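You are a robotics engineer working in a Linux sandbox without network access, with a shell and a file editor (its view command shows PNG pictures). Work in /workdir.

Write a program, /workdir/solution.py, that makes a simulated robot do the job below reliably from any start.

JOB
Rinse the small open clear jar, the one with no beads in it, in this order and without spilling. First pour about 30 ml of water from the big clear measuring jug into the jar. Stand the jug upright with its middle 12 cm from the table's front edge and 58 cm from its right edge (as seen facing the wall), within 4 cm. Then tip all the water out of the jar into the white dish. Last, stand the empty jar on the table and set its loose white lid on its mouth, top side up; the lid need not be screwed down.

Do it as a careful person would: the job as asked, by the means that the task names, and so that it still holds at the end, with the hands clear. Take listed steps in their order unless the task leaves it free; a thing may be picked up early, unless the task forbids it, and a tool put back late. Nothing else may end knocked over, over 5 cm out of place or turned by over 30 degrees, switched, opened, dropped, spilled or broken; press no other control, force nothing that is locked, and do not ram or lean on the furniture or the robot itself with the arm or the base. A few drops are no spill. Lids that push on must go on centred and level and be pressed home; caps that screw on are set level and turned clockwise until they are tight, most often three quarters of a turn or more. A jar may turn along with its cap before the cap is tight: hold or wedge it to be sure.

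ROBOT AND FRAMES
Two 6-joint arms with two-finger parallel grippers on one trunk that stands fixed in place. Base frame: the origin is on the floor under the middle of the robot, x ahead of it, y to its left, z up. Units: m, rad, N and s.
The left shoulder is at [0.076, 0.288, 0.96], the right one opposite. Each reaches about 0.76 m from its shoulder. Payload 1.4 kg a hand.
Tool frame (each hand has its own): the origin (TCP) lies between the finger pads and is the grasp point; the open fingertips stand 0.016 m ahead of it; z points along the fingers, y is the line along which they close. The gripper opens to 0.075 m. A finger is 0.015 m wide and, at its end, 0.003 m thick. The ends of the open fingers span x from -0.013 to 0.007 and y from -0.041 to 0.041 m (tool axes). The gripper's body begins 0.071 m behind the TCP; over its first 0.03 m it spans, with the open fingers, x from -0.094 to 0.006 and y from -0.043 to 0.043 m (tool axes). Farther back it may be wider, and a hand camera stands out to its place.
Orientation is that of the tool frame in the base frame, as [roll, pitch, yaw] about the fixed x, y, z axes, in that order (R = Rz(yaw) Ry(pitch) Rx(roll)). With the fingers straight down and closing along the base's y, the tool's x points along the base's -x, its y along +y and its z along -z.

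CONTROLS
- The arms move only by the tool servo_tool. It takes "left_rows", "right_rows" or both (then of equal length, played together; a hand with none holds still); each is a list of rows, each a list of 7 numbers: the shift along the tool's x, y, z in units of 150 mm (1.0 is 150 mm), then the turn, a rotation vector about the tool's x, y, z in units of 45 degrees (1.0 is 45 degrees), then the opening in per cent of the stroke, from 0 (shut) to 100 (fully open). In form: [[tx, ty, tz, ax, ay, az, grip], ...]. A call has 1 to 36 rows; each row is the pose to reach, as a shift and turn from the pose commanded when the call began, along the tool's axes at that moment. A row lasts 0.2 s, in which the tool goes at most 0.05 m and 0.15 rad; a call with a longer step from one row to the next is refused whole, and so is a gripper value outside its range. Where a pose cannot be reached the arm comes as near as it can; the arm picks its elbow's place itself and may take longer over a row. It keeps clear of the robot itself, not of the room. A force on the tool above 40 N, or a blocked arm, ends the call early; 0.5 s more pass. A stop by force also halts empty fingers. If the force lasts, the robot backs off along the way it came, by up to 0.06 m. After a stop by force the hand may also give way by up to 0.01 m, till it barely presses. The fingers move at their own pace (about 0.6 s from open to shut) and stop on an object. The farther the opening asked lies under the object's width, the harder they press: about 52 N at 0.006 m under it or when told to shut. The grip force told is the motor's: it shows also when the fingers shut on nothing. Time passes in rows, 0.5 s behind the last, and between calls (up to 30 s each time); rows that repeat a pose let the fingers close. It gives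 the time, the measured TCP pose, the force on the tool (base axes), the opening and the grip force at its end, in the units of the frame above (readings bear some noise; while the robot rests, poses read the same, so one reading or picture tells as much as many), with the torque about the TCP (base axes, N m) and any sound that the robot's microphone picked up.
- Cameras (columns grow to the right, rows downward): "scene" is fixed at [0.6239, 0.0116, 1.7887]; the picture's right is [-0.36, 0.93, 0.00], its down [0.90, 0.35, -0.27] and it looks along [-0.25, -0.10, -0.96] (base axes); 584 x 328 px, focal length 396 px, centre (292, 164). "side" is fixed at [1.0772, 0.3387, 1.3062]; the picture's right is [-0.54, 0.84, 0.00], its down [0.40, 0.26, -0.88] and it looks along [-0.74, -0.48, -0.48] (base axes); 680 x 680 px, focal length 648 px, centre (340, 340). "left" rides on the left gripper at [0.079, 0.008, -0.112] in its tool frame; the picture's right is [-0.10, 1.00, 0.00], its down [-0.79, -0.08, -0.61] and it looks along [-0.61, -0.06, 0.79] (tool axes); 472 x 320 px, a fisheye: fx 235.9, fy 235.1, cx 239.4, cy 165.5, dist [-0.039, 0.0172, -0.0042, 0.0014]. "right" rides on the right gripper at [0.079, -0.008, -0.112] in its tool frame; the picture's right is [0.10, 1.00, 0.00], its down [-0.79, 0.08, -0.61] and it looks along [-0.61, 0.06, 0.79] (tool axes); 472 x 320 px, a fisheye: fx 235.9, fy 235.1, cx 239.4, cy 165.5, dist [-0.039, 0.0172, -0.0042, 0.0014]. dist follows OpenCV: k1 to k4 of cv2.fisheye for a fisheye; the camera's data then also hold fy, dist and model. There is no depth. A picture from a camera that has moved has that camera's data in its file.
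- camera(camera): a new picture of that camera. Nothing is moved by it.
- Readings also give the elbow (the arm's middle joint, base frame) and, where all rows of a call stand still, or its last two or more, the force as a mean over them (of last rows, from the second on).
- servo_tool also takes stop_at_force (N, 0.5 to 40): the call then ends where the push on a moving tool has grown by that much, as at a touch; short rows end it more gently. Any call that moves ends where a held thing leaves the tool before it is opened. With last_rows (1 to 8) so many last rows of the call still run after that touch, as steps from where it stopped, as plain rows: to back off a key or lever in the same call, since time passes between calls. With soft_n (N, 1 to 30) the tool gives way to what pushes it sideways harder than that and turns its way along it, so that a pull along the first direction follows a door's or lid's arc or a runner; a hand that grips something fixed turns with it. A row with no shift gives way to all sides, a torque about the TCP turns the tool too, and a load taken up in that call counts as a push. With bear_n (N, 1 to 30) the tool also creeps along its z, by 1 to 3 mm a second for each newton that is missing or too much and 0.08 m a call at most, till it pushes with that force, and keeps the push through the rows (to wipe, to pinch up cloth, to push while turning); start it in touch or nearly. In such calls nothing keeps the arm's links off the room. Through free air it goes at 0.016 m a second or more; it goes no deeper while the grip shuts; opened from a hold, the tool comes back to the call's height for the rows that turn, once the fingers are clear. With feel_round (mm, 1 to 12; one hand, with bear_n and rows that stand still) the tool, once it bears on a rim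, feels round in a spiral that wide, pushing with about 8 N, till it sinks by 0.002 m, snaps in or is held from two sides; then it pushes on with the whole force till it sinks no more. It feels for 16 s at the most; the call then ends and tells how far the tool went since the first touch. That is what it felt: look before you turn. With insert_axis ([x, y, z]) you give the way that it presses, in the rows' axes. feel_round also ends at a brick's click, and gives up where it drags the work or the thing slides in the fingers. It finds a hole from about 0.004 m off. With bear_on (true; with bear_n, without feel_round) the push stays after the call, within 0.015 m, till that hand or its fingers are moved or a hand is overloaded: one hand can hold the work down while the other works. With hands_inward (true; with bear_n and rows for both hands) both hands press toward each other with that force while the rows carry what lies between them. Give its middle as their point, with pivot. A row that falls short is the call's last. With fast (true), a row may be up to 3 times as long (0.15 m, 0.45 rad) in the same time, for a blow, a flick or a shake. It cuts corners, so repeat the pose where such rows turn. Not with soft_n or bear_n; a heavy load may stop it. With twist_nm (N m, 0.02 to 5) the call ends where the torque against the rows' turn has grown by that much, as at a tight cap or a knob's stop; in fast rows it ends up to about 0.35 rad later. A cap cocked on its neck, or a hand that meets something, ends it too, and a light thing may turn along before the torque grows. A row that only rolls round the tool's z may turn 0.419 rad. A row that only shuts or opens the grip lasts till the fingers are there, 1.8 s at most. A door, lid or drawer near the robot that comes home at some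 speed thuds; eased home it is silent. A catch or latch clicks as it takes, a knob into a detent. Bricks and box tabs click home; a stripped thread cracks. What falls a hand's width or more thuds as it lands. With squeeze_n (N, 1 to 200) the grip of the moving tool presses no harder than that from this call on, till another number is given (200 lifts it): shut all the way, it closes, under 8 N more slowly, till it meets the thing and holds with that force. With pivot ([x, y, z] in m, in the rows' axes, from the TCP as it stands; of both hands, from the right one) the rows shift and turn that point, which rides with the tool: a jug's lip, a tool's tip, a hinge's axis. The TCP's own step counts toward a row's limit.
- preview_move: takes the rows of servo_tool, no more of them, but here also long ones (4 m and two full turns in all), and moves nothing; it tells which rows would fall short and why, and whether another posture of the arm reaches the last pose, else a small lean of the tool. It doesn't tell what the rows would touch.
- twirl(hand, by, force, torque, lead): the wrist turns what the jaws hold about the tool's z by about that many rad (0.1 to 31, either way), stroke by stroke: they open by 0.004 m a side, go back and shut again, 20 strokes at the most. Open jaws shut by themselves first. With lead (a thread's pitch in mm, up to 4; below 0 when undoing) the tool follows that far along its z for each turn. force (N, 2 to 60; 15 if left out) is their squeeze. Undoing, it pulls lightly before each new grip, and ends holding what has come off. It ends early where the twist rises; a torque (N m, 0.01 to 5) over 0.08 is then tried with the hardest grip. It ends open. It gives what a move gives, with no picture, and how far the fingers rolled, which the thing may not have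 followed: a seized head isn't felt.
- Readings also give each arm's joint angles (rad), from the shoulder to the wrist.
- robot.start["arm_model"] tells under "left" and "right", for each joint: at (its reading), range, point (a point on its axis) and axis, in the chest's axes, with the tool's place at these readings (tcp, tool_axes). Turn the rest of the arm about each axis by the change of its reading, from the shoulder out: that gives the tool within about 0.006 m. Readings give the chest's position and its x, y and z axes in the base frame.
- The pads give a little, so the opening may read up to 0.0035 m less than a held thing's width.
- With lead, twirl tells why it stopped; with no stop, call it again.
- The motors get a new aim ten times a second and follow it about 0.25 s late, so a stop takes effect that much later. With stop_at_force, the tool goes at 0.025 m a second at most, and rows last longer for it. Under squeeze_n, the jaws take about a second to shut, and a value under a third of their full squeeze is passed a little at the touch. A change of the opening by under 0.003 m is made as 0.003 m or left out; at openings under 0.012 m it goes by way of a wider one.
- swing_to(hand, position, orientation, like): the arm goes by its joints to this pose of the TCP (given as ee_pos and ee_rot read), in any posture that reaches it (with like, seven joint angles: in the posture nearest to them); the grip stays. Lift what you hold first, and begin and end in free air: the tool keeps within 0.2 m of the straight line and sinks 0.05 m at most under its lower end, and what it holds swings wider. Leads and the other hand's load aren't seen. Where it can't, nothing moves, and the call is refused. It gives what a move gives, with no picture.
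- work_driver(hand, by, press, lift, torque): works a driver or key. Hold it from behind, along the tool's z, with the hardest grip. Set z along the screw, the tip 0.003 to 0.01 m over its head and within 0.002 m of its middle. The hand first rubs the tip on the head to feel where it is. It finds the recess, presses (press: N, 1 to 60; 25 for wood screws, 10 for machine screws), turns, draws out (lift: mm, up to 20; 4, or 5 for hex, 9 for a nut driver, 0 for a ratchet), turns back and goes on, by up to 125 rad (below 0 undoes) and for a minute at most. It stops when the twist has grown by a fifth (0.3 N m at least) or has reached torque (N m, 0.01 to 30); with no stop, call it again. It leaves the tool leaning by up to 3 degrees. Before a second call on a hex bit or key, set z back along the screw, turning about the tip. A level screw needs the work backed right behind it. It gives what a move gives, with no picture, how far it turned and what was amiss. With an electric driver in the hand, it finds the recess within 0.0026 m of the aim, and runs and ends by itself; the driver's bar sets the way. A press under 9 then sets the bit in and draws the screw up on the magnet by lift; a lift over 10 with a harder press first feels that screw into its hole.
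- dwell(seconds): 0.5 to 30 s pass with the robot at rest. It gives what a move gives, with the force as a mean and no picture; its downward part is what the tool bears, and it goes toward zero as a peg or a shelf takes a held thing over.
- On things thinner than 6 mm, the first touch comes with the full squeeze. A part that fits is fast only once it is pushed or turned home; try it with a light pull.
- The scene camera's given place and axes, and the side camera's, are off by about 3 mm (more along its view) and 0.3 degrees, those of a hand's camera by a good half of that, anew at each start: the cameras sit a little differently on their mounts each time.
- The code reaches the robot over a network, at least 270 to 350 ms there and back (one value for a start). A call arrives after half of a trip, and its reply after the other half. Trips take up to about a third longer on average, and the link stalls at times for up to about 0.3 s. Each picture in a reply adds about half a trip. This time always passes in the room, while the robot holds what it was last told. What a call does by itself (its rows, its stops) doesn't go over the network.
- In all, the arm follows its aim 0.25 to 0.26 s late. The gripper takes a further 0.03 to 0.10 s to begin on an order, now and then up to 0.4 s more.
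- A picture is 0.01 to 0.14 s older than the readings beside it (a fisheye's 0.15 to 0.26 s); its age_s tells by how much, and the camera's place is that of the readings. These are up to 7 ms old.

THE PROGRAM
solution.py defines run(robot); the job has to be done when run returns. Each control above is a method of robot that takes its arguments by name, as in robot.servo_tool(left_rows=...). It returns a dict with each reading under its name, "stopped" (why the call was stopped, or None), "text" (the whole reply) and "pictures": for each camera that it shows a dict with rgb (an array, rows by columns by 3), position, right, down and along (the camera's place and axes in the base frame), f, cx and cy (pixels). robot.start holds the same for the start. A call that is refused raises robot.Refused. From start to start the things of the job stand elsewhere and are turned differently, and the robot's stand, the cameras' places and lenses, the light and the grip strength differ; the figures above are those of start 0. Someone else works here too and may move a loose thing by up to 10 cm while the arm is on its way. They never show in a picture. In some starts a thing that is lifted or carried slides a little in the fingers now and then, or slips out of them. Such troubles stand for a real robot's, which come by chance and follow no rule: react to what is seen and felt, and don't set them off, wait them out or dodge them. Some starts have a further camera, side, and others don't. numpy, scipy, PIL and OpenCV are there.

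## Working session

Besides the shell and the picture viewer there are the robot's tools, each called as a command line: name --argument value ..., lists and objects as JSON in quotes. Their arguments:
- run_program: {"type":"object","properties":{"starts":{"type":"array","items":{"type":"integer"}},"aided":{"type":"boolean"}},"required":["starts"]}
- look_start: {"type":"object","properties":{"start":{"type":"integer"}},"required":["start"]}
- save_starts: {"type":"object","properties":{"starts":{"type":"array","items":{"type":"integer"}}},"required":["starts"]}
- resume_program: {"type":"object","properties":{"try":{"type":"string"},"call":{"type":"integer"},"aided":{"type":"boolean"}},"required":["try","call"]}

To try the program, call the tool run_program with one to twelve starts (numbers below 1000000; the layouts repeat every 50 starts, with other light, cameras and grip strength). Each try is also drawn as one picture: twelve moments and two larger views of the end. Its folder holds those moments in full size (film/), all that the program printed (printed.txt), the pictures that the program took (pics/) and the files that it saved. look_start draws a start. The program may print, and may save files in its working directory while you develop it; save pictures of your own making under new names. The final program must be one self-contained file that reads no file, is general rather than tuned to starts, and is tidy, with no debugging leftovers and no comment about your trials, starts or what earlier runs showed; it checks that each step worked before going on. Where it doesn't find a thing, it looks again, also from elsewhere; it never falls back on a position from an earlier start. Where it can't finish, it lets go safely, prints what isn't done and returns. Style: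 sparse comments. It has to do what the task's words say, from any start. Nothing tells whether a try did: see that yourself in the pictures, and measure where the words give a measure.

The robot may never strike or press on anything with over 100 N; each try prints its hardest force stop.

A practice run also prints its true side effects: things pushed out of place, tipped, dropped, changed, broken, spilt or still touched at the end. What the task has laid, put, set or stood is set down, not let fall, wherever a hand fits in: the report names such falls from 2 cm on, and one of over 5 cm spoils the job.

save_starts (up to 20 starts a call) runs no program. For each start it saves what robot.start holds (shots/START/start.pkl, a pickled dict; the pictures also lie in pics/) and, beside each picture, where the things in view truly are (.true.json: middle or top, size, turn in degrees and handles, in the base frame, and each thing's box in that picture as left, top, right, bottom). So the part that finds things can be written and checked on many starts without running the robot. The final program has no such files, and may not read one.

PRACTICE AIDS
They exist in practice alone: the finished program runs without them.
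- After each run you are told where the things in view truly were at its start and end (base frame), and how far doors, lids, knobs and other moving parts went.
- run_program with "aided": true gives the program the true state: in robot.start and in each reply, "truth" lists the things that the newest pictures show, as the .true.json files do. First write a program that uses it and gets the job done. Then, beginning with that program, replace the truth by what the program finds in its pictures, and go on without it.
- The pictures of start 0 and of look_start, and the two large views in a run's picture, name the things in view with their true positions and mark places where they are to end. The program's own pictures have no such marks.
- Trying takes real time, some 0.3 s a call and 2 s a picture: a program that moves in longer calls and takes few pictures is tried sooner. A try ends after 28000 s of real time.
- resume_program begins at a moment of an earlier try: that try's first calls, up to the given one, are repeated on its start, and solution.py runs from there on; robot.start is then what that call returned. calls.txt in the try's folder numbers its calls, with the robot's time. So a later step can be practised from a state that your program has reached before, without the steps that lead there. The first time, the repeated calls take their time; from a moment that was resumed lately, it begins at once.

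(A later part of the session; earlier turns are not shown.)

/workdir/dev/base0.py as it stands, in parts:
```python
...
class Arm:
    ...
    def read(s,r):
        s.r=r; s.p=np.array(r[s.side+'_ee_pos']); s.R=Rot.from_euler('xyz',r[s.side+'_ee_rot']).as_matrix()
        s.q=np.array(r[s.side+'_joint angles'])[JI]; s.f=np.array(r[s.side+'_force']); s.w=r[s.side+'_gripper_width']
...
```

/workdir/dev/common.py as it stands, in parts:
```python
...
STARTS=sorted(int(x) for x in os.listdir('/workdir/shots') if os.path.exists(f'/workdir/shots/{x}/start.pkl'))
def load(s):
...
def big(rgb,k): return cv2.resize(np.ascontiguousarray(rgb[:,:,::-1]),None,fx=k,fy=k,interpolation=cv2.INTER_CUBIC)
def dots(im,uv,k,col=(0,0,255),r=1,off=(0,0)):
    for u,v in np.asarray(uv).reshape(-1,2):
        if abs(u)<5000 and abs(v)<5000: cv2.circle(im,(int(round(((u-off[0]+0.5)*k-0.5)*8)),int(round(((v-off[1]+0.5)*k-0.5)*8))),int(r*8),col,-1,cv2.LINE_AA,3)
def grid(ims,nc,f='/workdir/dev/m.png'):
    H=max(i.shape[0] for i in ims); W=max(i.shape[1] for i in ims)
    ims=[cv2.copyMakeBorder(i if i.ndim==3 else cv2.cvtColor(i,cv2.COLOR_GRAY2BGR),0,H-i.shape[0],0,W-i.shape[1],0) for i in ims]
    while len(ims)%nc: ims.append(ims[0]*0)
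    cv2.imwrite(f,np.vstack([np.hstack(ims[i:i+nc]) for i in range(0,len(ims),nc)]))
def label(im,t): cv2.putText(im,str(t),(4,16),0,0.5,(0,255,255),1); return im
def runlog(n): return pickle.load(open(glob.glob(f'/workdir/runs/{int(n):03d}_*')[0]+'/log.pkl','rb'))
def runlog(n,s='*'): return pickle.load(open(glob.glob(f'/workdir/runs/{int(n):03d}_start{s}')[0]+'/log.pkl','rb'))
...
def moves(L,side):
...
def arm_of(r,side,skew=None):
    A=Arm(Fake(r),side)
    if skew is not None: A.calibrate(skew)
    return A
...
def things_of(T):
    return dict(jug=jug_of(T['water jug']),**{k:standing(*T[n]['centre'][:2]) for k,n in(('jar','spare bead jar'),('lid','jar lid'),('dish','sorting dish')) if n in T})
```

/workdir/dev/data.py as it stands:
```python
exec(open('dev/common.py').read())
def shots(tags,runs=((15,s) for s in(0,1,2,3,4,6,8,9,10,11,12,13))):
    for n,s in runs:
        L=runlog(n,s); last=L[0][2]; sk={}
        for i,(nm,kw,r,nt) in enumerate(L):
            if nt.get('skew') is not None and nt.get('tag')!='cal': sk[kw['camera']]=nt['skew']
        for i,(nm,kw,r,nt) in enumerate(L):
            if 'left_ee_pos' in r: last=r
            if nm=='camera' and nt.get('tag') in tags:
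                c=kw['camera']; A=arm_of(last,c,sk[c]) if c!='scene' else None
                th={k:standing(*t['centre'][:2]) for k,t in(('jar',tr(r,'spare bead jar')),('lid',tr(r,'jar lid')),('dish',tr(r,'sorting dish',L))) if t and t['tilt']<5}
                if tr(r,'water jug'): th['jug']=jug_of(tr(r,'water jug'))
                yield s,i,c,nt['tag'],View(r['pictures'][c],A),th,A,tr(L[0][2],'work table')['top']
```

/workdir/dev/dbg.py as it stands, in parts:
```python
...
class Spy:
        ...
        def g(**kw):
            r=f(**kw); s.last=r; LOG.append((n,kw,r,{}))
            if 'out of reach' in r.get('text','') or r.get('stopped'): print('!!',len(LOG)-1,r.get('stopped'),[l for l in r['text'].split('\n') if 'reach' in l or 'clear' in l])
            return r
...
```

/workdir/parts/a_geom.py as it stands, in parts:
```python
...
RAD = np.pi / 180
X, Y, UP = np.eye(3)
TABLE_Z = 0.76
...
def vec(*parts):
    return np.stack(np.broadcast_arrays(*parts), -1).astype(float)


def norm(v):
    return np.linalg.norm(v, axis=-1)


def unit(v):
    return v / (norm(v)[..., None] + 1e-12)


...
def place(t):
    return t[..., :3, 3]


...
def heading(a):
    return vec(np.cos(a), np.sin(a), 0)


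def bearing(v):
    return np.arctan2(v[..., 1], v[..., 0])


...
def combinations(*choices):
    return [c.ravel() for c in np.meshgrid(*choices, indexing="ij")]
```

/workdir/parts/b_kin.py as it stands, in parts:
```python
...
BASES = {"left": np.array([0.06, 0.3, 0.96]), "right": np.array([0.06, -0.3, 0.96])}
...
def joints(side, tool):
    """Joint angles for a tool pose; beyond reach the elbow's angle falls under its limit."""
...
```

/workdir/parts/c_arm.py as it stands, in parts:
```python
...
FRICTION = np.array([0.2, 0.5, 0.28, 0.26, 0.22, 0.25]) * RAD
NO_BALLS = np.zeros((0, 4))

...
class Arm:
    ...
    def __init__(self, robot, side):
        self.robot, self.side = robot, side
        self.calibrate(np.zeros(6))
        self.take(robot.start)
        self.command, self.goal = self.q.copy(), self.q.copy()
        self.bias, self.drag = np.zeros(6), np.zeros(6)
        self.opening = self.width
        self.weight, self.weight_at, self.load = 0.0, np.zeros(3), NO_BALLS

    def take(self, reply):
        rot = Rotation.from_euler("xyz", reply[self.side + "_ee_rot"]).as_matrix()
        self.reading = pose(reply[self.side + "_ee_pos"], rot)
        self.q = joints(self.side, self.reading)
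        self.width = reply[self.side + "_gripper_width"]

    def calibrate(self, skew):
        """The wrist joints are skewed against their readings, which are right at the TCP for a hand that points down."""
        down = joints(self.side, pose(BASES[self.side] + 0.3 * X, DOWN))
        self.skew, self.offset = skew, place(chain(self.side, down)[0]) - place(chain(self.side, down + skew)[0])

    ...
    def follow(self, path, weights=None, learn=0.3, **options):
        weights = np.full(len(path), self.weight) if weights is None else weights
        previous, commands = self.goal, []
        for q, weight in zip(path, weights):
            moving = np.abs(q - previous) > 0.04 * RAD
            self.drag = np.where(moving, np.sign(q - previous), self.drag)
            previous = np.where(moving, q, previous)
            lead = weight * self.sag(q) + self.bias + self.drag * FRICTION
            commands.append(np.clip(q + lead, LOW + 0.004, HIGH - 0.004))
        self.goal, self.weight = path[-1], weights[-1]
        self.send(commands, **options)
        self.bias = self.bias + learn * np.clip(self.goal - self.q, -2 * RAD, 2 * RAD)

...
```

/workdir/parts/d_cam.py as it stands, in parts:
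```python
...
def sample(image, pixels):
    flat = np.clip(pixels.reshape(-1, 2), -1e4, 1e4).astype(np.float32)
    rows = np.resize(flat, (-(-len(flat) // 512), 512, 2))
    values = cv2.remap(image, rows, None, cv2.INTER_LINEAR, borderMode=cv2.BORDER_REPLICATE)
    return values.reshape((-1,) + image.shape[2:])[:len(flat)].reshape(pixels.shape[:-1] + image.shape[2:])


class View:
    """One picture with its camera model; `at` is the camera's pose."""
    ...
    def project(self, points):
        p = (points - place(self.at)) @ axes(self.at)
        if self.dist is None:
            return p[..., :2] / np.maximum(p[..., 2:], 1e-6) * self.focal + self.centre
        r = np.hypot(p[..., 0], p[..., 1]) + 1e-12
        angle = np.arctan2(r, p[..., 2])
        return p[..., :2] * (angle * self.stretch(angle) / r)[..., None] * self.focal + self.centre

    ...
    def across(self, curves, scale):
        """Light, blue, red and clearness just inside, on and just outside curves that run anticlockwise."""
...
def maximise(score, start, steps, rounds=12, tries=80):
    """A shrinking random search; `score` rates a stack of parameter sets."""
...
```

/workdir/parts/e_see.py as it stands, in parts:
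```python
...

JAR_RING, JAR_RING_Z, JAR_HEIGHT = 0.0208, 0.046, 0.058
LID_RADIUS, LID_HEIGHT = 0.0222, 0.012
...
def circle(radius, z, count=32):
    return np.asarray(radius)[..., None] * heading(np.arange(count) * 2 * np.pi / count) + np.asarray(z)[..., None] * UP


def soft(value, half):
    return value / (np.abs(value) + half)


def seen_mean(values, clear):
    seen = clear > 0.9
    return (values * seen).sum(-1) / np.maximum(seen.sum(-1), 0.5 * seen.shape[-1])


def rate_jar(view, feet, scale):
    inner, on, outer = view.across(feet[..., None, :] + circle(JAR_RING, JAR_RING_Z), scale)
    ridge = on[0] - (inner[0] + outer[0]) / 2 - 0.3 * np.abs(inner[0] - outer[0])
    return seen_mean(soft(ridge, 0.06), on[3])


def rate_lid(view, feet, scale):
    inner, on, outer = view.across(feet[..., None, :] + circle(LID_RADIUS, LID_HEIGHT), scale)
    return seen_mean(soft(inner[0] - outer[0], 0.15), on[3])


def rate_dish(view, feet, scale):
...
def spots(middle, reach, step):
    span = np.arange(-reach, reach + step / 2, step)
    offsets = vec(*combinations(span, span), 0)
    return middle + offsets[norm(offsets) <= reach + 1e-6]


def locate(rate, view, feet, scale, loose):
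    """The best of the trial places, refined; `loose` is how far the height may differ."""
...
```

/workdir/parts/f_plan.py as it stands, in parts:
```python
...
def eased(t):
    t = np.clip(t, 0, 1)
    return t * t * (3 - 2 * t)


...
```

```bash
cd /workdir; cat > dev/t.py <<'E'
exec(open('dev/data.py').read())
ims=[]
for s,i,c,tag,v,th,A,tb in shots(('jar','watch')):
    if 'jar' not in th or s not in(0,2,3,6,9,12): continue
    u=v.project(place(th['jar'])+UP*0.03).astype(int); x0,y0=max(u[0]-52,0),max(u[1]-52,0)
    im=v.rgb[y0:y0+104,x0:x0+104].astype(float); m=np.median(im); im=big(np.clip((im-m)*2.2+128,0,255).astype('u1'),2.6)
    dots(im,v.project(place(th['jar'])+circle(JAR_RING,JAR_RING_Z,8)),2.6,off=(x0,y0)); ims.append(label(im,(s,c[0],tag)))
grid(ims,6)
E
python3 dev/t.py
```

```text
(no output)
```

View /workdir/dev/m.png

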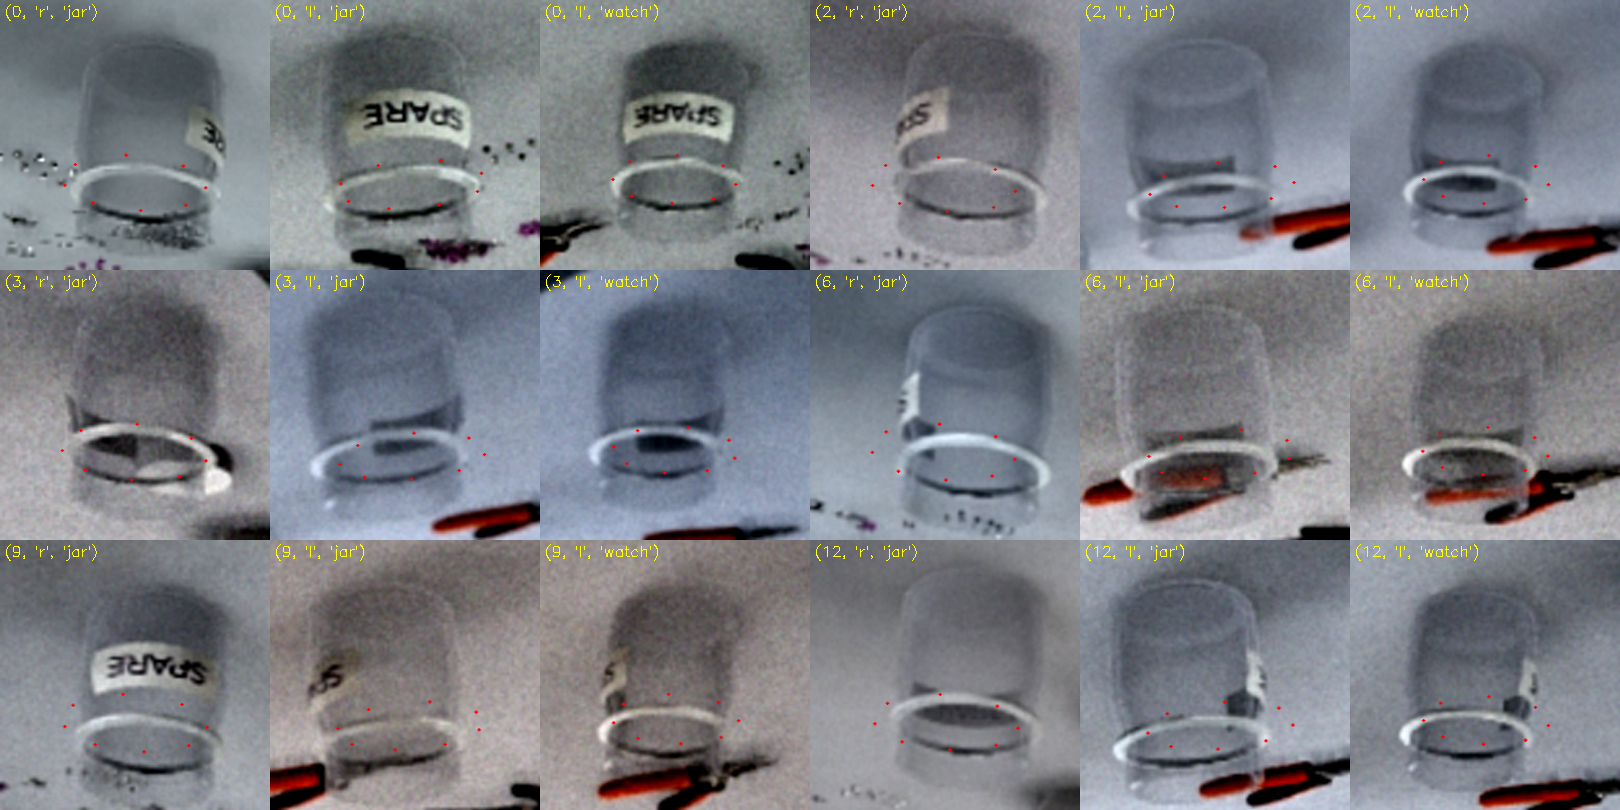

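```bash
cd /workdir; cat > dev/t.py <<'E'
exec(open('dev/data.py').read())
def rj(view,feet,scale):
    a=bearing(place(view.at)-feet.mean(0))+np.linspace(-115,115,24)*RAD
    inner,on,outer=view.across(feet[...,None,:]+0.0212*heading(a)+UP*0.046,scale)
    ridge=on[0]-(inner[0]+outer[0])/2-0.3*np.abs(inner[0]-outer[0])
    return seen_mean(soft(ridge,0.06),on[3])
acc={}; res={}; ims=[]
def add(key,v,p):
    b=bearing(place(v.at)-p); u,w=np.meshgrid(np.arange(-0.035,0.035,0.0002),np.arange(0.085,-0.02,-0.0002))
    ray=unit(p+UP*0.046-place(v.at)); e1=heading(b+np.pi/2); e2=np.cross(e1,ray); e2*=np.sign(e2[2])
    P=p+UP*0.046+u[...,None]*e1+(w[...,None]-0.046)*e2
    im=sample(v.light,v.project(P)); acc.setdefault(key,[]).append(im-np.median(im)); return np.arcsin(-ray[2])/RAD
for s,i,c,tag,v,th,A,tb in shots(('jar','watch','lid','dish','jug')):
    if 'jar' not in th: continue
    t=place(th['jar']); d=norm(t+UP*0.046-place(v.at)); u=v.project(t+UP*0.046+circle(0.022,0,8))
    if d>0.26 or sample(v.clear,u).min()<0.9: continue
    p,sc=locate(rj,v,spots(t,0.02,0.001),1.5,0.008); e=(p-t)*1e3; ray=unit(p+UP*0.046-place(v.at)); el=np.arcsin(-ray[2])/RAD
    if norm(e)<15 and sc>0.25: add(int(el>33),v,p)
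    print(s,c[0],tag,np.round(e,1),'depth %.1f'%(e@ray),'sc %.2f'%sc,'el %d d %.2f'%(el,d))
grid([label(cv2.cvtColor(np.clip(128+np.median(x,0)*400,0,255).astype('u1'),cv2.COLOR_GRAY2BGR),(k,len(x))) for k,x in acc.items()],2)
E
python3 dev/t.py
```

```text
0 r jar [-3.6  1.9  4.8] depth -3.3 sc 0.20 el 21 d 0.18
0 l jar [-2.6 -1.7  3.6] depth -2.8 sc 0.16 el 18 d 0.18
0 l watch [-2.9  5.5  5.3] depth -7.4 sc 0.37 el 21 d 0.20
1 r jar [-7.  -6.7  9.7] depth -12.5 sc 0.26 el 20 d 0.18
1 l jar [-2.6 -3.7  4.3] depth -1.4 sc 0.25 el 25 d 0.12
1 l lid [ 3.  -8.  -3.2] depth 8.7 sc 0.25 el 32 d 0.17
1 l watch [-1.1 -3.1  3.5] depth -0.2 sc 0.30 el 28 d 0.15
2 r jar [-8.5  1.4  4.9] depth -6.8 sc 0.14 el 21 d 0.18
2 l jar [-1.9 -5.8  4. ] depth 1.7 sc 0.36 el 16 d 0.18
2 l watch [-0.2 -7.   3.5] depth 3.3 sc 0.42 el 20 d 0.20
3 r jar [0.5 1.4 0.9] depth 0.9 sc 0.32 el 22 d 0.18
3 l jar [-5.3 -3.6  0.9] depth -1.4 sc 0.26 el 18 d 0.18
3 l lid [-3.3 -2.3  0.5] depth 0.8 sc 0.34 el 30 d 0.19
3 l watch [-8.3 -0.3  4.5] depth -7.7 sc 0.35 el 21 d 0.21
4 r jar [0.4 6.9 3.8] depth 3.1 sc 0.26 el 20 d 0.18
4 l jar [-3.4 -6.6  5.7] depth -1.0 sc 0.30 el 16 d 0.18
4 l watch [ 1.6 -8.2  3.4] depth 5.3 sc 0.47 el 20 d 0.20
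6 r jar [-4.   7.6  3.3] depth 0.9 sc 0.22 el 21 d 0.18
6 l jar [-1.3 -6.2  3.7] depth 0.9 sc 0.42 el 17 d 0.18
6 l watch [-0.5 -6.2  4.1] depth 2.4 sc 0.54 el 20 d 0.20
8 r jar [-6.9 -5.9 -0.1] depth -8.2 sc 0.08 el 23 d 0.18
8 l jar [-2.7 -2.3 -0.1] depth -1.0 sc 0.27 el 19 d 0.18
8 l watch [-1.8 -1.   0.1] depth -0.8 sc 0.47 el 21 d 0.20
9 r jar [3.  6.7 4.2] depth 4.4 sc 0.19 el 21 d 0.18
9 l jar [ 2.5 -8.8  3.6] depth 5.5 sc 0.17 el 17 d 0.18
9 l watch [-2.6 -0.5  6. ] depth -3.2 sc 0.38 el 21 d 0.20
10 r jar [ 3.7 10.   1.9] depth 8.0 sc 0.18 el 21 d 0.18
11 r jar [2.2 6.3 2.1] depth 4.6 sc 0.23 el 21 d 0.18
11 l jar [-2.7  0.3 -1. ] depth -2.2 sc 0.42 el 19 d 0.18
11 l watch [-1.1  2.8 -0.7] depth -2.2 sc 0.42 el 22 d 0.21
12 r jar [-8.8 -1.7  4.9] depth -9.0 sc 0.30 el 22 d 0.18
12 l jar [-4.  -7.8  4.2] depth 1.2 sc 0.25 el 17 d 0.18
12 l watch [-0.4 -8.1  3.9] depth 3.8 sc 0.50 el 20 d 0.20
13 r jar [ 1.   9.6 -0.8] depth 7.2 sc 0.25 el 21 d 0.18
13 l jar [ 8.5 14.8 -0.1] depth -2.0 sc -0.08 el 12 d 0.26
```

View /workdir/dev/m.png

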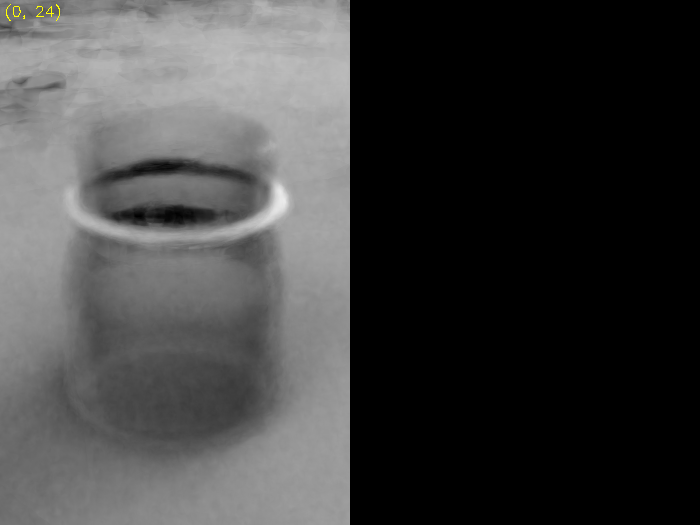

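```bash
cd /workdir; python3 - <<'E'
s=open('parts/e_see.py').read()
a=s.index('def rate_jar'); b=s.index('def rate_lid')
s=s[:a]+'''def rate_jar(view, feet, scale):
    """The white ring under the neck is bright, but for its far side when that is seen from low down."""
    toward = unit(place(view.at) - feet.mean(0))
    angles = np.linspace(-np.pi, np.pi, 36, endpoint=False)
    inner, on, outer = view.across(feet[:, None] + JAR_RING * heading(bearing(toward) + angles) + UP * JAR_RING_Z, scale)
    sign = np.clip((120 * RAD - np.abs(angles)) / (15 * RAD), -1 if toward[2] < 0.8 else 1, 1)
    ridge = sign * (on[0] - (inner[0] + outer[0]) / 2) - 0.25 * np.abs(sign * (inner[0] - outer[0]))
    return seen_mean(soft(ridge, 0.06), on[3])


'''+s[b:]
s=s.replace("JAR_RING, JAR_RING_Z, JAR_HEIGHT = 0.0208","JAR_RING, JAR_RING_Z, JAR_HEIGHT = 0.0212")
open('parts/e_see.py','w').write(s)
E
cat > dev/t.py <<'E'
exec(open('dev/data.py').read())
RATE=dict(jar=rate_jar,lid=rate_lid,dish=rate_dish); rows={}; Ls={}
for s,i,c,tag,v,th,A,tb in shots(('jar','lid','dish','watch')):
    k='jar' if tag=='watch' else tag
    if k not in th or norm(place(th[k])-place(A.tool))>0.14+0.03*(k=='dish'): continue
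    p,sc=locate(RATE[k],v,spots(place(th[k])+[0.01,-0.01,0],0.04,0.0015),1.5,0.008); e=(p-place(th[k]))*1e3
    if s not in Ls: Ls[s]=runlog(15,s)
    m=[x for x in moves(Ls[s],c) if x[0]<i][-1]; path=m[1][:,0]; back=path[::-1]-path[-1]; j=np.argmax(np.abs(back)>0.8*RAD); sg=-np.sign(back[j]) if np.abs(back[j])>0.8*RAD else 0
    r=place(th[k])-BASES[c]; t=heading(bearing(r)+np.pi/2)
    rows.setdefault((s,c),[]).append('%s dir%+d tang %+.2f rad %+.1f z %+.1f sc %.2f'%(tag[:3],sg,e@t/1e3/norm(r[:2])/RAD,e@heading(bearing(r)),e[2],sc))
for k,x in rows.items(): print(k[0],k[1][0],' | '.join(x))
E
python3 dev/t.py
```

```text
0 r jar dir+1 tang +0.26 rad +11.3 z -1.4 sc 0.34
0 l jar dir-1 tang -0.21 rad +12.4 z -1.9 sc 0.30 | lid dir-1 tang -0.42 rad +0.2 z +2.3 sc 0.67 | dis dir+1 tang -0.08 rad +0.4 z +1.1 sc 0.62 | wat dir+1 tang -0.30 rad +8.8 z -1.7 sc 0.35
1 r jar dir+1 tang +0.17 rad +6.7 z +1.8 sc 0.32
1 l jar dir-1 tang -0.99 rad +4.4 z +0.5 sc 0.24 | lid dir+1 tang -0.24 rad -2.0 z +2.8 sc 0.64 | dis dir+1 tang +0.10 rad -0.8 z +1.9 sc 0.63 | wat dir-1 tang -0.76 rad +3.8 z +0.5 sc 0.35
2 r jar dir+1 tang +1.11 rad +12.2 z -3.8 sc 0.23
2 l jar dir-1 tang -0.73 rad +7.9 z +1.8 sc 0.38 | lid dir+1 tang -0.48 rad +1.3 z +2.0 sc 0.66 | dis dir+1 tang -0.25 rad +0.7 z +1.3 sc 0.61 | wat dir-1 tang -0.68 rad +11.2 z +0.3 sc 0.41
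3 r jar dir+1 tang +0.15 rad +8.2 z -2.7 sc 0.37
3 l jar dir-1 tang -0.79 rad +8.1 z -3.1 sc 0.32 | lid dir+1 tang -0.26 rad -5.8 z +2.0 sc 0.65 | dis dir+1 tang +0.01 rad -5.3 z +0.7 sc 0.60 | wat dir-1 tang -0.76 rad +8.8 z -2.3 sc 0.35
4 r jar dir+1 tang +0.49 rad +9.8 z +1.1 sc 0.33
4 l jar dir-1 tang -0.83 rad +3.6 z +4.4 sc 0.39 | lid dir+1 tang -0.55 rad +1.2 z +2.6 sc 0.66 | dis dir+1 tang -0.18 rad +3.3 z +0.7 sc 0.63 | wat dir-1 tang -0.79 rad +7.2 z +2.4 sc 0.41
6 r jar dir+1 tang +0.86 rad +5.7 z +1.3 sc 0.33
6 l jar dir-1 tang -0.70 rad +2.9 z +3.1 sc 0.28 | lid dir+1 tang -0.29 rad -1.3 z +3.6 sc 0.64 | dis dir+1 tang -0.08 rad -0.4 z +2.4 sc 0.64 | wat dir-1 tang -0.69 rad +3.5 z +3.2 sc 0.29
8 r jar dir+1 tang +0.19 rad +9.2 z +2.2 sc 0.17
8 l jar dir-1 tang -0.29 rad +5.0 z -3.4 sc 0.33 | lid dir+1 tang -0.07 rad -4.2 z -0.7 sc 0.66 | dis dir+1 tang +0.06 rad -1.6 z -2.2 sc 0.64 | wat dir-1 tang -0.41 rad +4.8 z -3.0 sc 0.43
9 r jar dir+1 tang +0.42 rad +11.0 z +1.8 sc 0.33
9 l jar dir-1 tang -0.64 rad +8.6 z +2.1 sc 0.21 | lid dir+1 tang -0.35 rad +2.4 z +1.5 sc 0.65 | dis dir+1 tang -0.19 rad +1.7 z +0.0 sc 0.62 | wat dir-1 tang -0.77 rad +8.9 z +0.3 sc 0.35
10 r jar dir+1 tang +0.55 rad +9.1 z +1.8 sc 0.31
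10 l jar dir-1 tang -0.02 rad +2.3 z +1.2 sc 0.22 | lid dir+1 tang +0.14 rad +0.9 z +3.5 sc 0.66 | dis dir+1 tang +0.23 rad +1.6 z +2.0 sc 0.65
11 r jar dir+1 tang +0.32 rad +6.6 z +1.7 sc 0.32
11 l jar dir-1 tang -0.07 rad +4.5 z -4.2 sc 0.37 | lid dir+1 tang +0.27 rad -5.4 z +0.9 sc 0.67 | wat dir+1 tang -0.09 rad +4.1 z -4.3 sc 0.37
12 r jar dir+1 tang +0.63 rad +7.7 z -3.1 sc 0.36
12 l jar dir-1 tang -0.97 rad +11.8 z +0.2 sc 0.34 | lid dir+1 tang -0.65 rad +1.5 z +0.4 sc 0.66 | dis dir+1 tang -0.52 rad +2.7 z -1.0 sc 0.63 | wat dir-1 tang -0.84 rad +10.1 z +1.2 sc 0.46
13 r jar dir+1 tang +0.75 rad +4.0 z +0.7 sc 0.24
13 l lid dir+1 tang -0.41 rad -0.3 z +3.8 sc 0.64
```

```bash
cd /workdir; python3 - <<'E'
s=open('parts/c_arm.py').read()
s=s.replace('''        self.q = joints(self.side, self.reading)
''','''        q = joints(self.side, self.reading)
        self.q = q if self.q is None else np.clip(self.q, q - PLAY, q + PLAY)
''').replace("        self.take(robot.start)\n","        self.q = None\n        self.take(robot.start)\n")
s=s.replace("NO_BALLS =","PLAY = np.array([0.22, 0, 0, 0, 0, 0]) * RAD\nNO_BALLS =").replace("self.drag * FRICTION","self.drag * (FRICTION + PLAY)")
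open('parts/c_arm.py','w').write(s)
s=open('dev/data.py').read()
s=s.replace("last=L[0][2]; sk={}","arms={c:arm_of(L[0][2],c) for c in('left','right')}; sk={}").replace("if 'left_ee_pos' in r: last=r","if 'left_ee_pos' in r: [a.take(r) for a in arms.values()]")
s=s.replace("A=arm_of(last,c,sk[c]) if c!='scene' else None","A=arms.get(c); A and A.calibrate(sk[c]); A=copy.copy(A)").replace("def shots","import copy\ndef shots")
s=s.replace("runs=((15,s) for s in(0,1,2,3,4,6,8,9,10,11,12,13))","runs=[(15,s) for s in(0,1,2,3,4,6,8,9,10,11,12,13)]")
open('dev/data.py','w').write(s)
E
cat > dev/t.py <<'E'
exec(open('dev/data.py').read())
D=[(s,c,tag,v,place(th['jar'])) for s,i,c,tag,v,th,A,tb in shots(('jar','watch')) if 'jar' in th and norm(place(th['jar'])-place(A.tool))<0.14]
def mk(pen,far,dz,half,end=120):
    def rate(view, feet, scale):
        toward = unit(place(view.at) - feet.mean(0))
        angles = np.linspace(-np.pi, np.pi, 48, endpoint=False)
        sign = np.clip((end * RAD - np.abs(angles)) / (15 * RAD), -far, 1)
        inner, on, outer = view.across(feet[:, None] + JAR_RING * heading(bearing(toward) + angles) + UP * (JAR_RING_Z+dz*eased((np.abs(angles)/RAD-90)/50))[:,None], scale)
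        ridge = sign * (on[0] - (inner[0] + outer[0]) / 2) - pen * np.abs(sign * (inner[0] - outer[0]))
        return seen_mean(soft(ridge, half), on[3])
    return rate
for scale,pen,far,dz,half in[(1.5,0,0,0,.06),(1.5,.25,0,0,.06),(1.5,0,1,0,.06),(1.5,0,1,-.0006,.06),(1.5,.25,1,-.0006,.06),(1.2,0,1,-.0006,.06),(1.9,0,1,-.0006,.06),(1.5,0,.4,-.0006,.12),(1.5,0,1,-.0006,.2),(1.5,0,1,-.001,.1)]:
    R=mk(pen,far,dz,half); E=[]; F=[]
    for s,c,tag,v,t in D:
        feet=spots(t,0.1,0.002); sc=R(v,feet,scale); p=feet[np.argmax(sc)]
        for _ in range(2): p,b=maximise(lambda x:R(v,x,scale),p,[0.003]*3,10,60)
        ray=unit(t+UP*0.046-place(v.at)); e=(p-t)*1e3; E.append([e@ray,e[2],b]); F.append(sc[norm(feet-t)>0.035].max())
    E=np.array(E); print(scale,pen,far,dz,half,'depth %.1f sd %.1f'%(E[:,0].mean(),E[:,0].std()),'z %.1f sd %.1f'%(E[:,1].mean(),E[:,1].std()),'score min %.2f mean %.2f'%(E[:,2].min(),E[:,2].mean()),'false max %.2f'%max(F))
E
python3 dev/t.py
```

```text
1.5 0 0 0 0.06 depth 25.2 sd 36.7 z 1.3 sd 2.9 score min 0.23 mean 0.34 false max 0.39
1.5 0.25 0 0 0.06 depth 5.5 sd 18.5 z 3.0 sd 2.0 score min 0.12 mean 0.29 false max 0.24
1.5 0 1 0 0.06 depth 12.5 sd 22.9 z 0.1 sd 2.0 score min 0.38 mean 0.51 false max 0.63
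1.5 0 1 -0.0006 0.06 depth 9.8 sd 21.2 z 1.2 sd 1.9 score min 0.39 mean 0.52 false max 0.62
1.5 0.25 1 -0.0006 0.06 depth 6.5 sd 21.1 z 1.5 sd 2.5 score min 0.28 mean 0.44 false max 0.33
1.2 0 1 -0.0006 0.06 depth 10.0 sd 21.1 z 1.2 sd 1.9 score min 0.36 mean 0.48 false max 0.57
1.9 0 1 -0.0006 0.06 depth 10.4 sd 25.5 z 1.1 sd 2.7 score min 0.41 mean 0.54 false max 0.69
1.5 0 0.4 -0.0006 0.12 depth 15.6 sd 27.7 z 1.3 sd 2.9 score min 0.21 mean 0.33 false max 0.46
1.5 0 1 -0.0006 0.2 depth 14.6 sd 25.8 z 0.9 sd 2.2 score min 0.18 mean 0.29 false max 0.43
1.5 0 1 -0.001 0.1 depth 11.1 sd 25.6 z 1.2 sd 2.9 score min 0.29 mean 0.43 false max 0.53
```

```bash
cd /workdir; cat > dev/t.py <<'E'
exec(open('dev/data.py').read())
D=[(s,c,tag,v,place(th['jar'])) for s,i,c,tag,v,th,A,tb in shots(('jar','watch')) if 'jar' in th and norm(place(th['jar'])-place(A.tool))<0.11]
print(len(D))
def mk(pen,far,dz,half,floor,tint,end=120):
    def rate(view, feet, scale):
        toward = unit(place(view.at) - feet.mean(0))
        angles = np.linspace(-np.pi, np.pi, 48, endpoint=False)
        sign = np.clip((end * RAD - np.abs(angles)) / (15 * RAD), -far, 1)
        inner, on, outer = view.across(feet[:, None] + JAR_RING * heading(bearing(toward) + angles) + UP * (JAR_RING_Z+dz*eased((np.abs(angles)/RAD-90)/50))[:,None], scale)
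        ridge = sign * (on[0] - (inner[0] + outer[0]) / 2) - pen * np.abs(sign * (inner[0] - outer[0]))
        return seen_mean(soft(ridge, half).clip(floor), on[3])
    return rate
for a in[(1.5,.25,1,-.0006,.06,-1,0),(1.5,.5,1,-.0006,.06,-1,0),(1.5,.5,1,-.0006,.04,-.2,0),(1.5,.35,1,-.0006,.04,-.3,0),(1.3,.35,1,-.0006,.04,-.3,0),(1.8,.35,1,-.0006,.04,-.3,0),(1.5,.35,1,-.001,.04,-.3,0),(1.5,.35,.5,-.001,.04,-.3,0),(1.5,.35,0,-.001,.04,-.3,0),(1.5,0,1,-.001,.06,-.3,0),(1.5,0,0,-.001,.06,-.3,0)]:
    R=mk(*a[1:]); scale=a[0]; E=[]; F=[]
    for s,c,tag,v,t in D:
        feet=spots(t,0.1,0.002); sc=R(v,feet,scale); p=feet[np.argmax(sc-(norm(feet-t)>0.025))]
        for _ in range(2): p,b=maximise(lambda x:R(v,x,scale),p,[0.003]*3,10,60)
        ray=unit(t+UP*0.046-place(v.at)); e=(p-t)*1e3; E.append([e@ray,e[2],b]); F.append(sc[norm(feet-t)>0.035].max())
    E=np.array(E); print(a,'depth %.1f sd %.1f'%(E[:,0].mean(),E[:,0].std()),'z %.1f sd %.1f'%(E[:,1].mean(),E[:,1].std()),'score min %.2f mean %.2f'%(E[:,2].min(),E[:,2].mean()),'false max %.2f'%max(F),'gap %.2f'%(E[:,2]-F).min())
E
python3 dev/t.py
```

```text
22
(1.5, 0.25, 1, -0.0006, 0.06, -1, 0) depth 2.3 sd 2.5 z 2.2 sd 2.0 score min 0.28 mean 0.43 false max 0.33 gap 0.13
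(1.5, 0.5, 1, -0.0006, 0.06, -1, 0) depth 2.6 sd 2.8 z 2.0 sd 2.1 score min 0.14 mean 0.36 false max 0.13 gap 0.13
(1.5, 0.5, 1, -0.0006, 0.04, -0.2, 0) depth 4.0 sd 4.4 z 1.5 sd 2.0 score min 0.20 mean 0.45 false max 0.29 gap 0.13
(1.5, 0.35, 1, -0.0006, 0.04, -0.3, 0) depth 2.6 sd 2.9 z 2.0 sd 2.0 score min 0.28 mean 0.48 false max 0.34 gap 0.19
(1.3, 0.35, 1, -0.0006, 0.04, -0.3, 0) depth 3.1 sd 2.8 z 1.8 sd 2.1 score min 0.25 mean 0.45 false max 0.29 gap 0.17
(1.8, 0.35, 1, -0.0006, 0.04, -0.3, 0) depth 1.8 sd 2.8 z 2.3 sd 1.9 score min 0.30 mean 0.51 false max 0.41 gap 0.17
(1.5, 0.35, 1, -0.001, 0.04, -0.3, 0) depth 0.4 sd 2.4 z 2.9 sd 1.8 score min 0.28 mean 0.49 false max 0.33 gap 0.18
(1.5, 0.35, 0.5, -0.001, 0.04, -0.3, 0) depth 0.4 sd 2.4 z 2.9 sd 1.8 score min 0.25 mean 0.45 false max 0.31 gap 0.17
(1.5, 0.35, 0, -0.001, 0.04, -0.3, 0) depth 0.8 sd 5.5 z 2.9 sd 2.4 score min 0.19 mean 0.30 false max 0.20 gap 0.05
(1.5, 0, 1, -0.001, 0.06, -0.3, 0) depth 2.1 sd 2.6 z 2.5 sd 2.1 score min 0.39 mean 0.51 false max 0.62 gap -0.02
(1.5, 0, 0, -0.001, 0.06, -0.3, 0) depth 1.0 sd 3.1 z 3.0 sd 2.0 score min 0.23 mean 0.32 false max 0.42 gap -0.03
```

```bash
cd /workdir; python3 - <<'E'
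s=open('parts/e_see.py').read()
a=s.index('def rate_jar'); b=s.index('def rate_lid')
s=s[:a]+'''def rate_jar(view, feet, scale):
    """The white ring under the neck is bright, but for its far side when that is seen from low down."""
    toward = place(view.at) - feet.mean(0) - UP * JAR_RING_Z
    angles = np.linspace(-np.pi, np.pi, 48, endpoint=False)
    near = np.clip((120 * RAD - np.abs(angles)) / (15 * RAD), -1 if unit(toward)[2] < 0.8 else 1, 1)
    ring = JAR_RING * heading(bearing(toward) + angles) + UP * (JAR_RING_Z - 0.0005 * (1 - near[:, None]))
    inner, on, outer = view.across(feet[:, None] + ring, scale * max(1, round(0.27 / norm(toward), 1)))
    ridge = near * (on[0] - (inner[0] + outer[0]) / 2) - 0.35 * np.abs(near * (inner[0] - outer[0]))
    return seen_mean(soft(ridge, 0.04).clip(-0.3), on[3])


'''+s[b:]
open('parts/e_see.py','w').write(s)
E
cat >> dev/data.py <<'E'
def scenes():
    for s,i,c,tag,v,th,A,tb in shots(('survey',)): yield 'r%d'%s,v,th,tb
    for s in STARTS:
        d,T=load(s)
        if 'water jug' in T: yield s,View(d['pictures']['scene']),things_of(T),T['work table']['top']
E
cat > dev/t.py <<'E'
exec(open('dev/data.py').read())
import time
RATE=dict(jar=rate_jar,lid=rate_lid,dish=rate_dish); out={}
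for s,v,th,tb in scenes():
    feet=vec(*combinations(np.arange(tb[0]-0.39,tb[0]-0.02,0.0025),np.arange(-0.5,0.6,0.0025)),TABLE_Z); line=[]
    for k in RATE:
        if k not in th: continue
        t=place(th[k]); px=v.project(t+circle(0.03,0.02,12)); hidden=sample(v.light,px).min()<np.median(v.light)-0.55
        t0=time.time(); sc=RATE[k](v,feet,1.0); near=norm(feet-t)<0.015
        p,b=locate(RATE[k],v,feet[near],1.0,0.0005)
        other=~(norm(feet-t)<0.03)
        for kk in th:
            if kk!=k and kk!='jug': other&=norm(feet-place(th[kk]))>0.035
        j=np.argmax(sc*other)
        out.setdefault(k,[]).append((b,sc[near].max(),sc[j],hidden,*((p-t)[:2]*1e3),*(feet[j,:2]-[tb[0]-0.4,tb[1]])))
print(time.time()-t0)
for k,x in out.items():
    x=np.array(x); ok=x[:,3]==0; print(k,ok.sum(),'true',np.sort(x[ok,0])[:5].round(2),'grid',np.sort(x[ok,1])[:5].round(2),'false',np.sort(x[:,2])[-5:].round(2),'err',x[ok,4:6].std(0).round(1),x[ok,4:6].mean(0).round(1))
    print(x[np.argsort(x[:,2])[-6:]][:,[2,6,7]].round(2).tolist())
E
python3 dev/t.py
```

```text
0.28934741020202637
jar 61 true [0.23 0.3  0.31 0.33 0.37] grid [0.23 0.27 0.28 0.32 0.34] false [0.39 0.4  0.4  0.44 0.44] err [3.7 4.4] [-0.   0.3]
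[[0.39, 0.37, -0.41], [0.39, 0.35, -0.4], [0.4, 0.37, -0.41], [0.4, 0.1, 0.44], [0.44, 0.36, -0.39], [0.44, 0.36, -0.4]]
lid 60 true [0.62 0.63 0.63 0.63 0.64] grid [0.62 0.62 0.63 0.63 0.63] false [0.68 0.68 0.69 0.71 0.71] err [3.6 4.4] [0.1 0.2]
[[0.68, 0.38, -0.42], [0.68, 0.38, -0.42], [0.68, 0.37, -0.41], [0.69, 0.36, -0.42], [0.71, 0.01, 0.51], [0.71, 0.37, -0.42]]
dish 61 true [0.24 0.3  0.32 0.32 0.33] grid [0.23 0.29 0.31 0.32 0.32] false [0.41 0.47 0.47 0.53 0.54] err [3.8 4.5] [-0.3  0.2]
[[0.39, 0.15, 0.41], [0.41, 0.01, 0.54], [0.47, 0.34, 0.57], [0.47, 0.06, 0.52], [0.53, 0.2, 0.54], [0.54, 0.08, -0.57]]
```

```bash
cd /workdir; cat > dev/t.py <<'E'
exec(open('dev/data.py').read())
RATE=dict(jar=rate_jar,lid=rate_lid,dish=rate_dish); prof={}; ims={}
for s,v,th,tb in scenes():
    off=None
    for k,z in(('lid',0.012),('dish',0.023),('jar',0.046),('jug',0.045)):
        if k not in th: continue
        t=place(th[k])
        if k=='lid': off=locate(rate_lid,v,spots(t,0.015,0.0025),1.0,0.0005)[0]-t
        if off is None: continue
        t=t+off; rr=np.arange(0,0.075,0.003); px=v.project(t+circle(rr,z,32))
        a=np.stack([np.median(sample(m,px),1) for m in(v.light,v.blue,v.red)]); prof.setdefault(k,[]).append(a-a[:,-1:])
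        if len(ims.setdefault(k,[]))<12:
            R=0.12 if k=='jug' else 0.06; g=np.linspace(R,-R,130); im=sample(v.rgb.astype('f'),v.project(t+vec(g[:,None],g[None],z))); m=np.median(im,(0,1)); ims[k].append(np.clip((im/m-1)*400+128,0,255).astype('u1')[:,:,::-1].copy())
print('r  ',(rr*1e3).astype(int))
for k,x in prof.items():
    for j,n in enumerate('LBR'): print(k,n,(np.median(x,0)[j]*100).round().astype(int))
grid(sum(ims.values(),[]),12)
E
python3 dev/t.py
```

```text
Traceback (most recent call last):
  File "/workdir/dev/t.py", line 10, in <module>
    t=t+off; rr=np.arange(0,0.075,0.003); px=v.project(t+circle(rr,z,32))
                                                         ~~~~~~^^^^^^^^^
  File "/workdir/parts/e_see.py", line 10, in circle
    return np.asarray(radius)[..., None] * heading(np.arange(count) * 2 * np.pi / count) + np.asarray(z)[..., None] * UP
           ~~~~~~~~~~~~~~~~~~~~~~~~~~~~~~^~~~~~~~~~~~~~~~~~~~~~~~~~~~~~~~~~~~~~~~~~~~~~~
ValueError: operands could not be broadcast together with shapes (25,1) (32,3) 
```

View /workdir/dev/m.png

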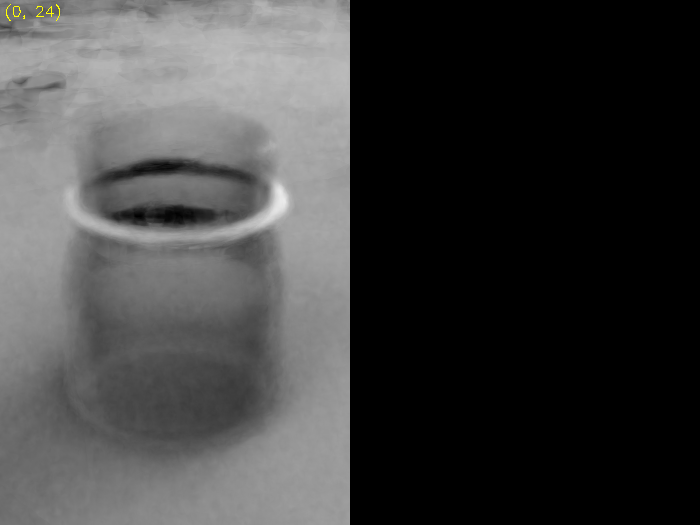

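```bash
cd /workdir; sed -i 's/circle(rr,z,32)/circle(rr[:,None],z,32)/' dev/t.py; python3 dev/t.py
```

```text
r   [ 0  3  6  9 12 15 18 21 24 27 30 33 36 39 42 45 48 51 54 57 60 63 66 69 72]
lid L [ 16  16  16  16  16  17  18  12 -15 -15 -11  -9  -7  -5  -3  -2  -1  -1  -1   0   0   0   0   0   0]
lid B [-1 -1 -1 -1 -1 -1 -1 -1  0  0  0  0  0  0  0  0  0  0  0  0  0  0  0  0  0]
lid R [1 1 1 1 1 1 1 0 0 0 0 0 0 0 0 0 0 0 0 0 0 0 0 0 0]
dish L [ -3  -3  -4  -6  -7  -8  -9 -10  -9  -6  -3  -1   1  -1 -18 -17 -14 -12  -9  -7  -5  -3  -2  -1   0]
dish B [-6 -6 -6 -6 -6 -6 -6 -6 -6 -6 -6 -6 -5 -4 -2 -1  0  0  0  0  0  0  0  0  0]
dish R [4 4 4 4 4 4 4 4 4 4 4 4 4 2 1 0 0 0 0 0 0 0 0 0 0]
jar L [-17 -17 -17 -17 -17 -14  -6   5  -5  -7  -5  -4  -4  -3  -3  -2  -1  -1  -1  -1   0   0   0   0   0]
jar B [0 1 1 1 0 0 0 0 0 0 0 0 0 0 0 0 0 0 0 0 0 0 0 0 0]
jar R [0 0 0 0 0 0 0 0 0 0 0 0 0 0 0 0 0 0 0 0 0 0 0 0 0]
jug L [-20 -20 -20 -20 -20 -20 -19 -19 -19 -18 -17 -16 -15 -15 -15 -18 -15  -5  -4  -3  -3  -2  -1   0   0]
jug B [6 6 6 6 6 6 6 6 6 6 6 6 6 6 6 6 3 1 1 0 0 0 0 0 0]
jug R [-5 -5 -5 -5 -5 -5 -5 -5 -5 -5 -5 -5 -5 -5 -6 -5 -3 -1 -1  0  0  0  0  0  0]
```

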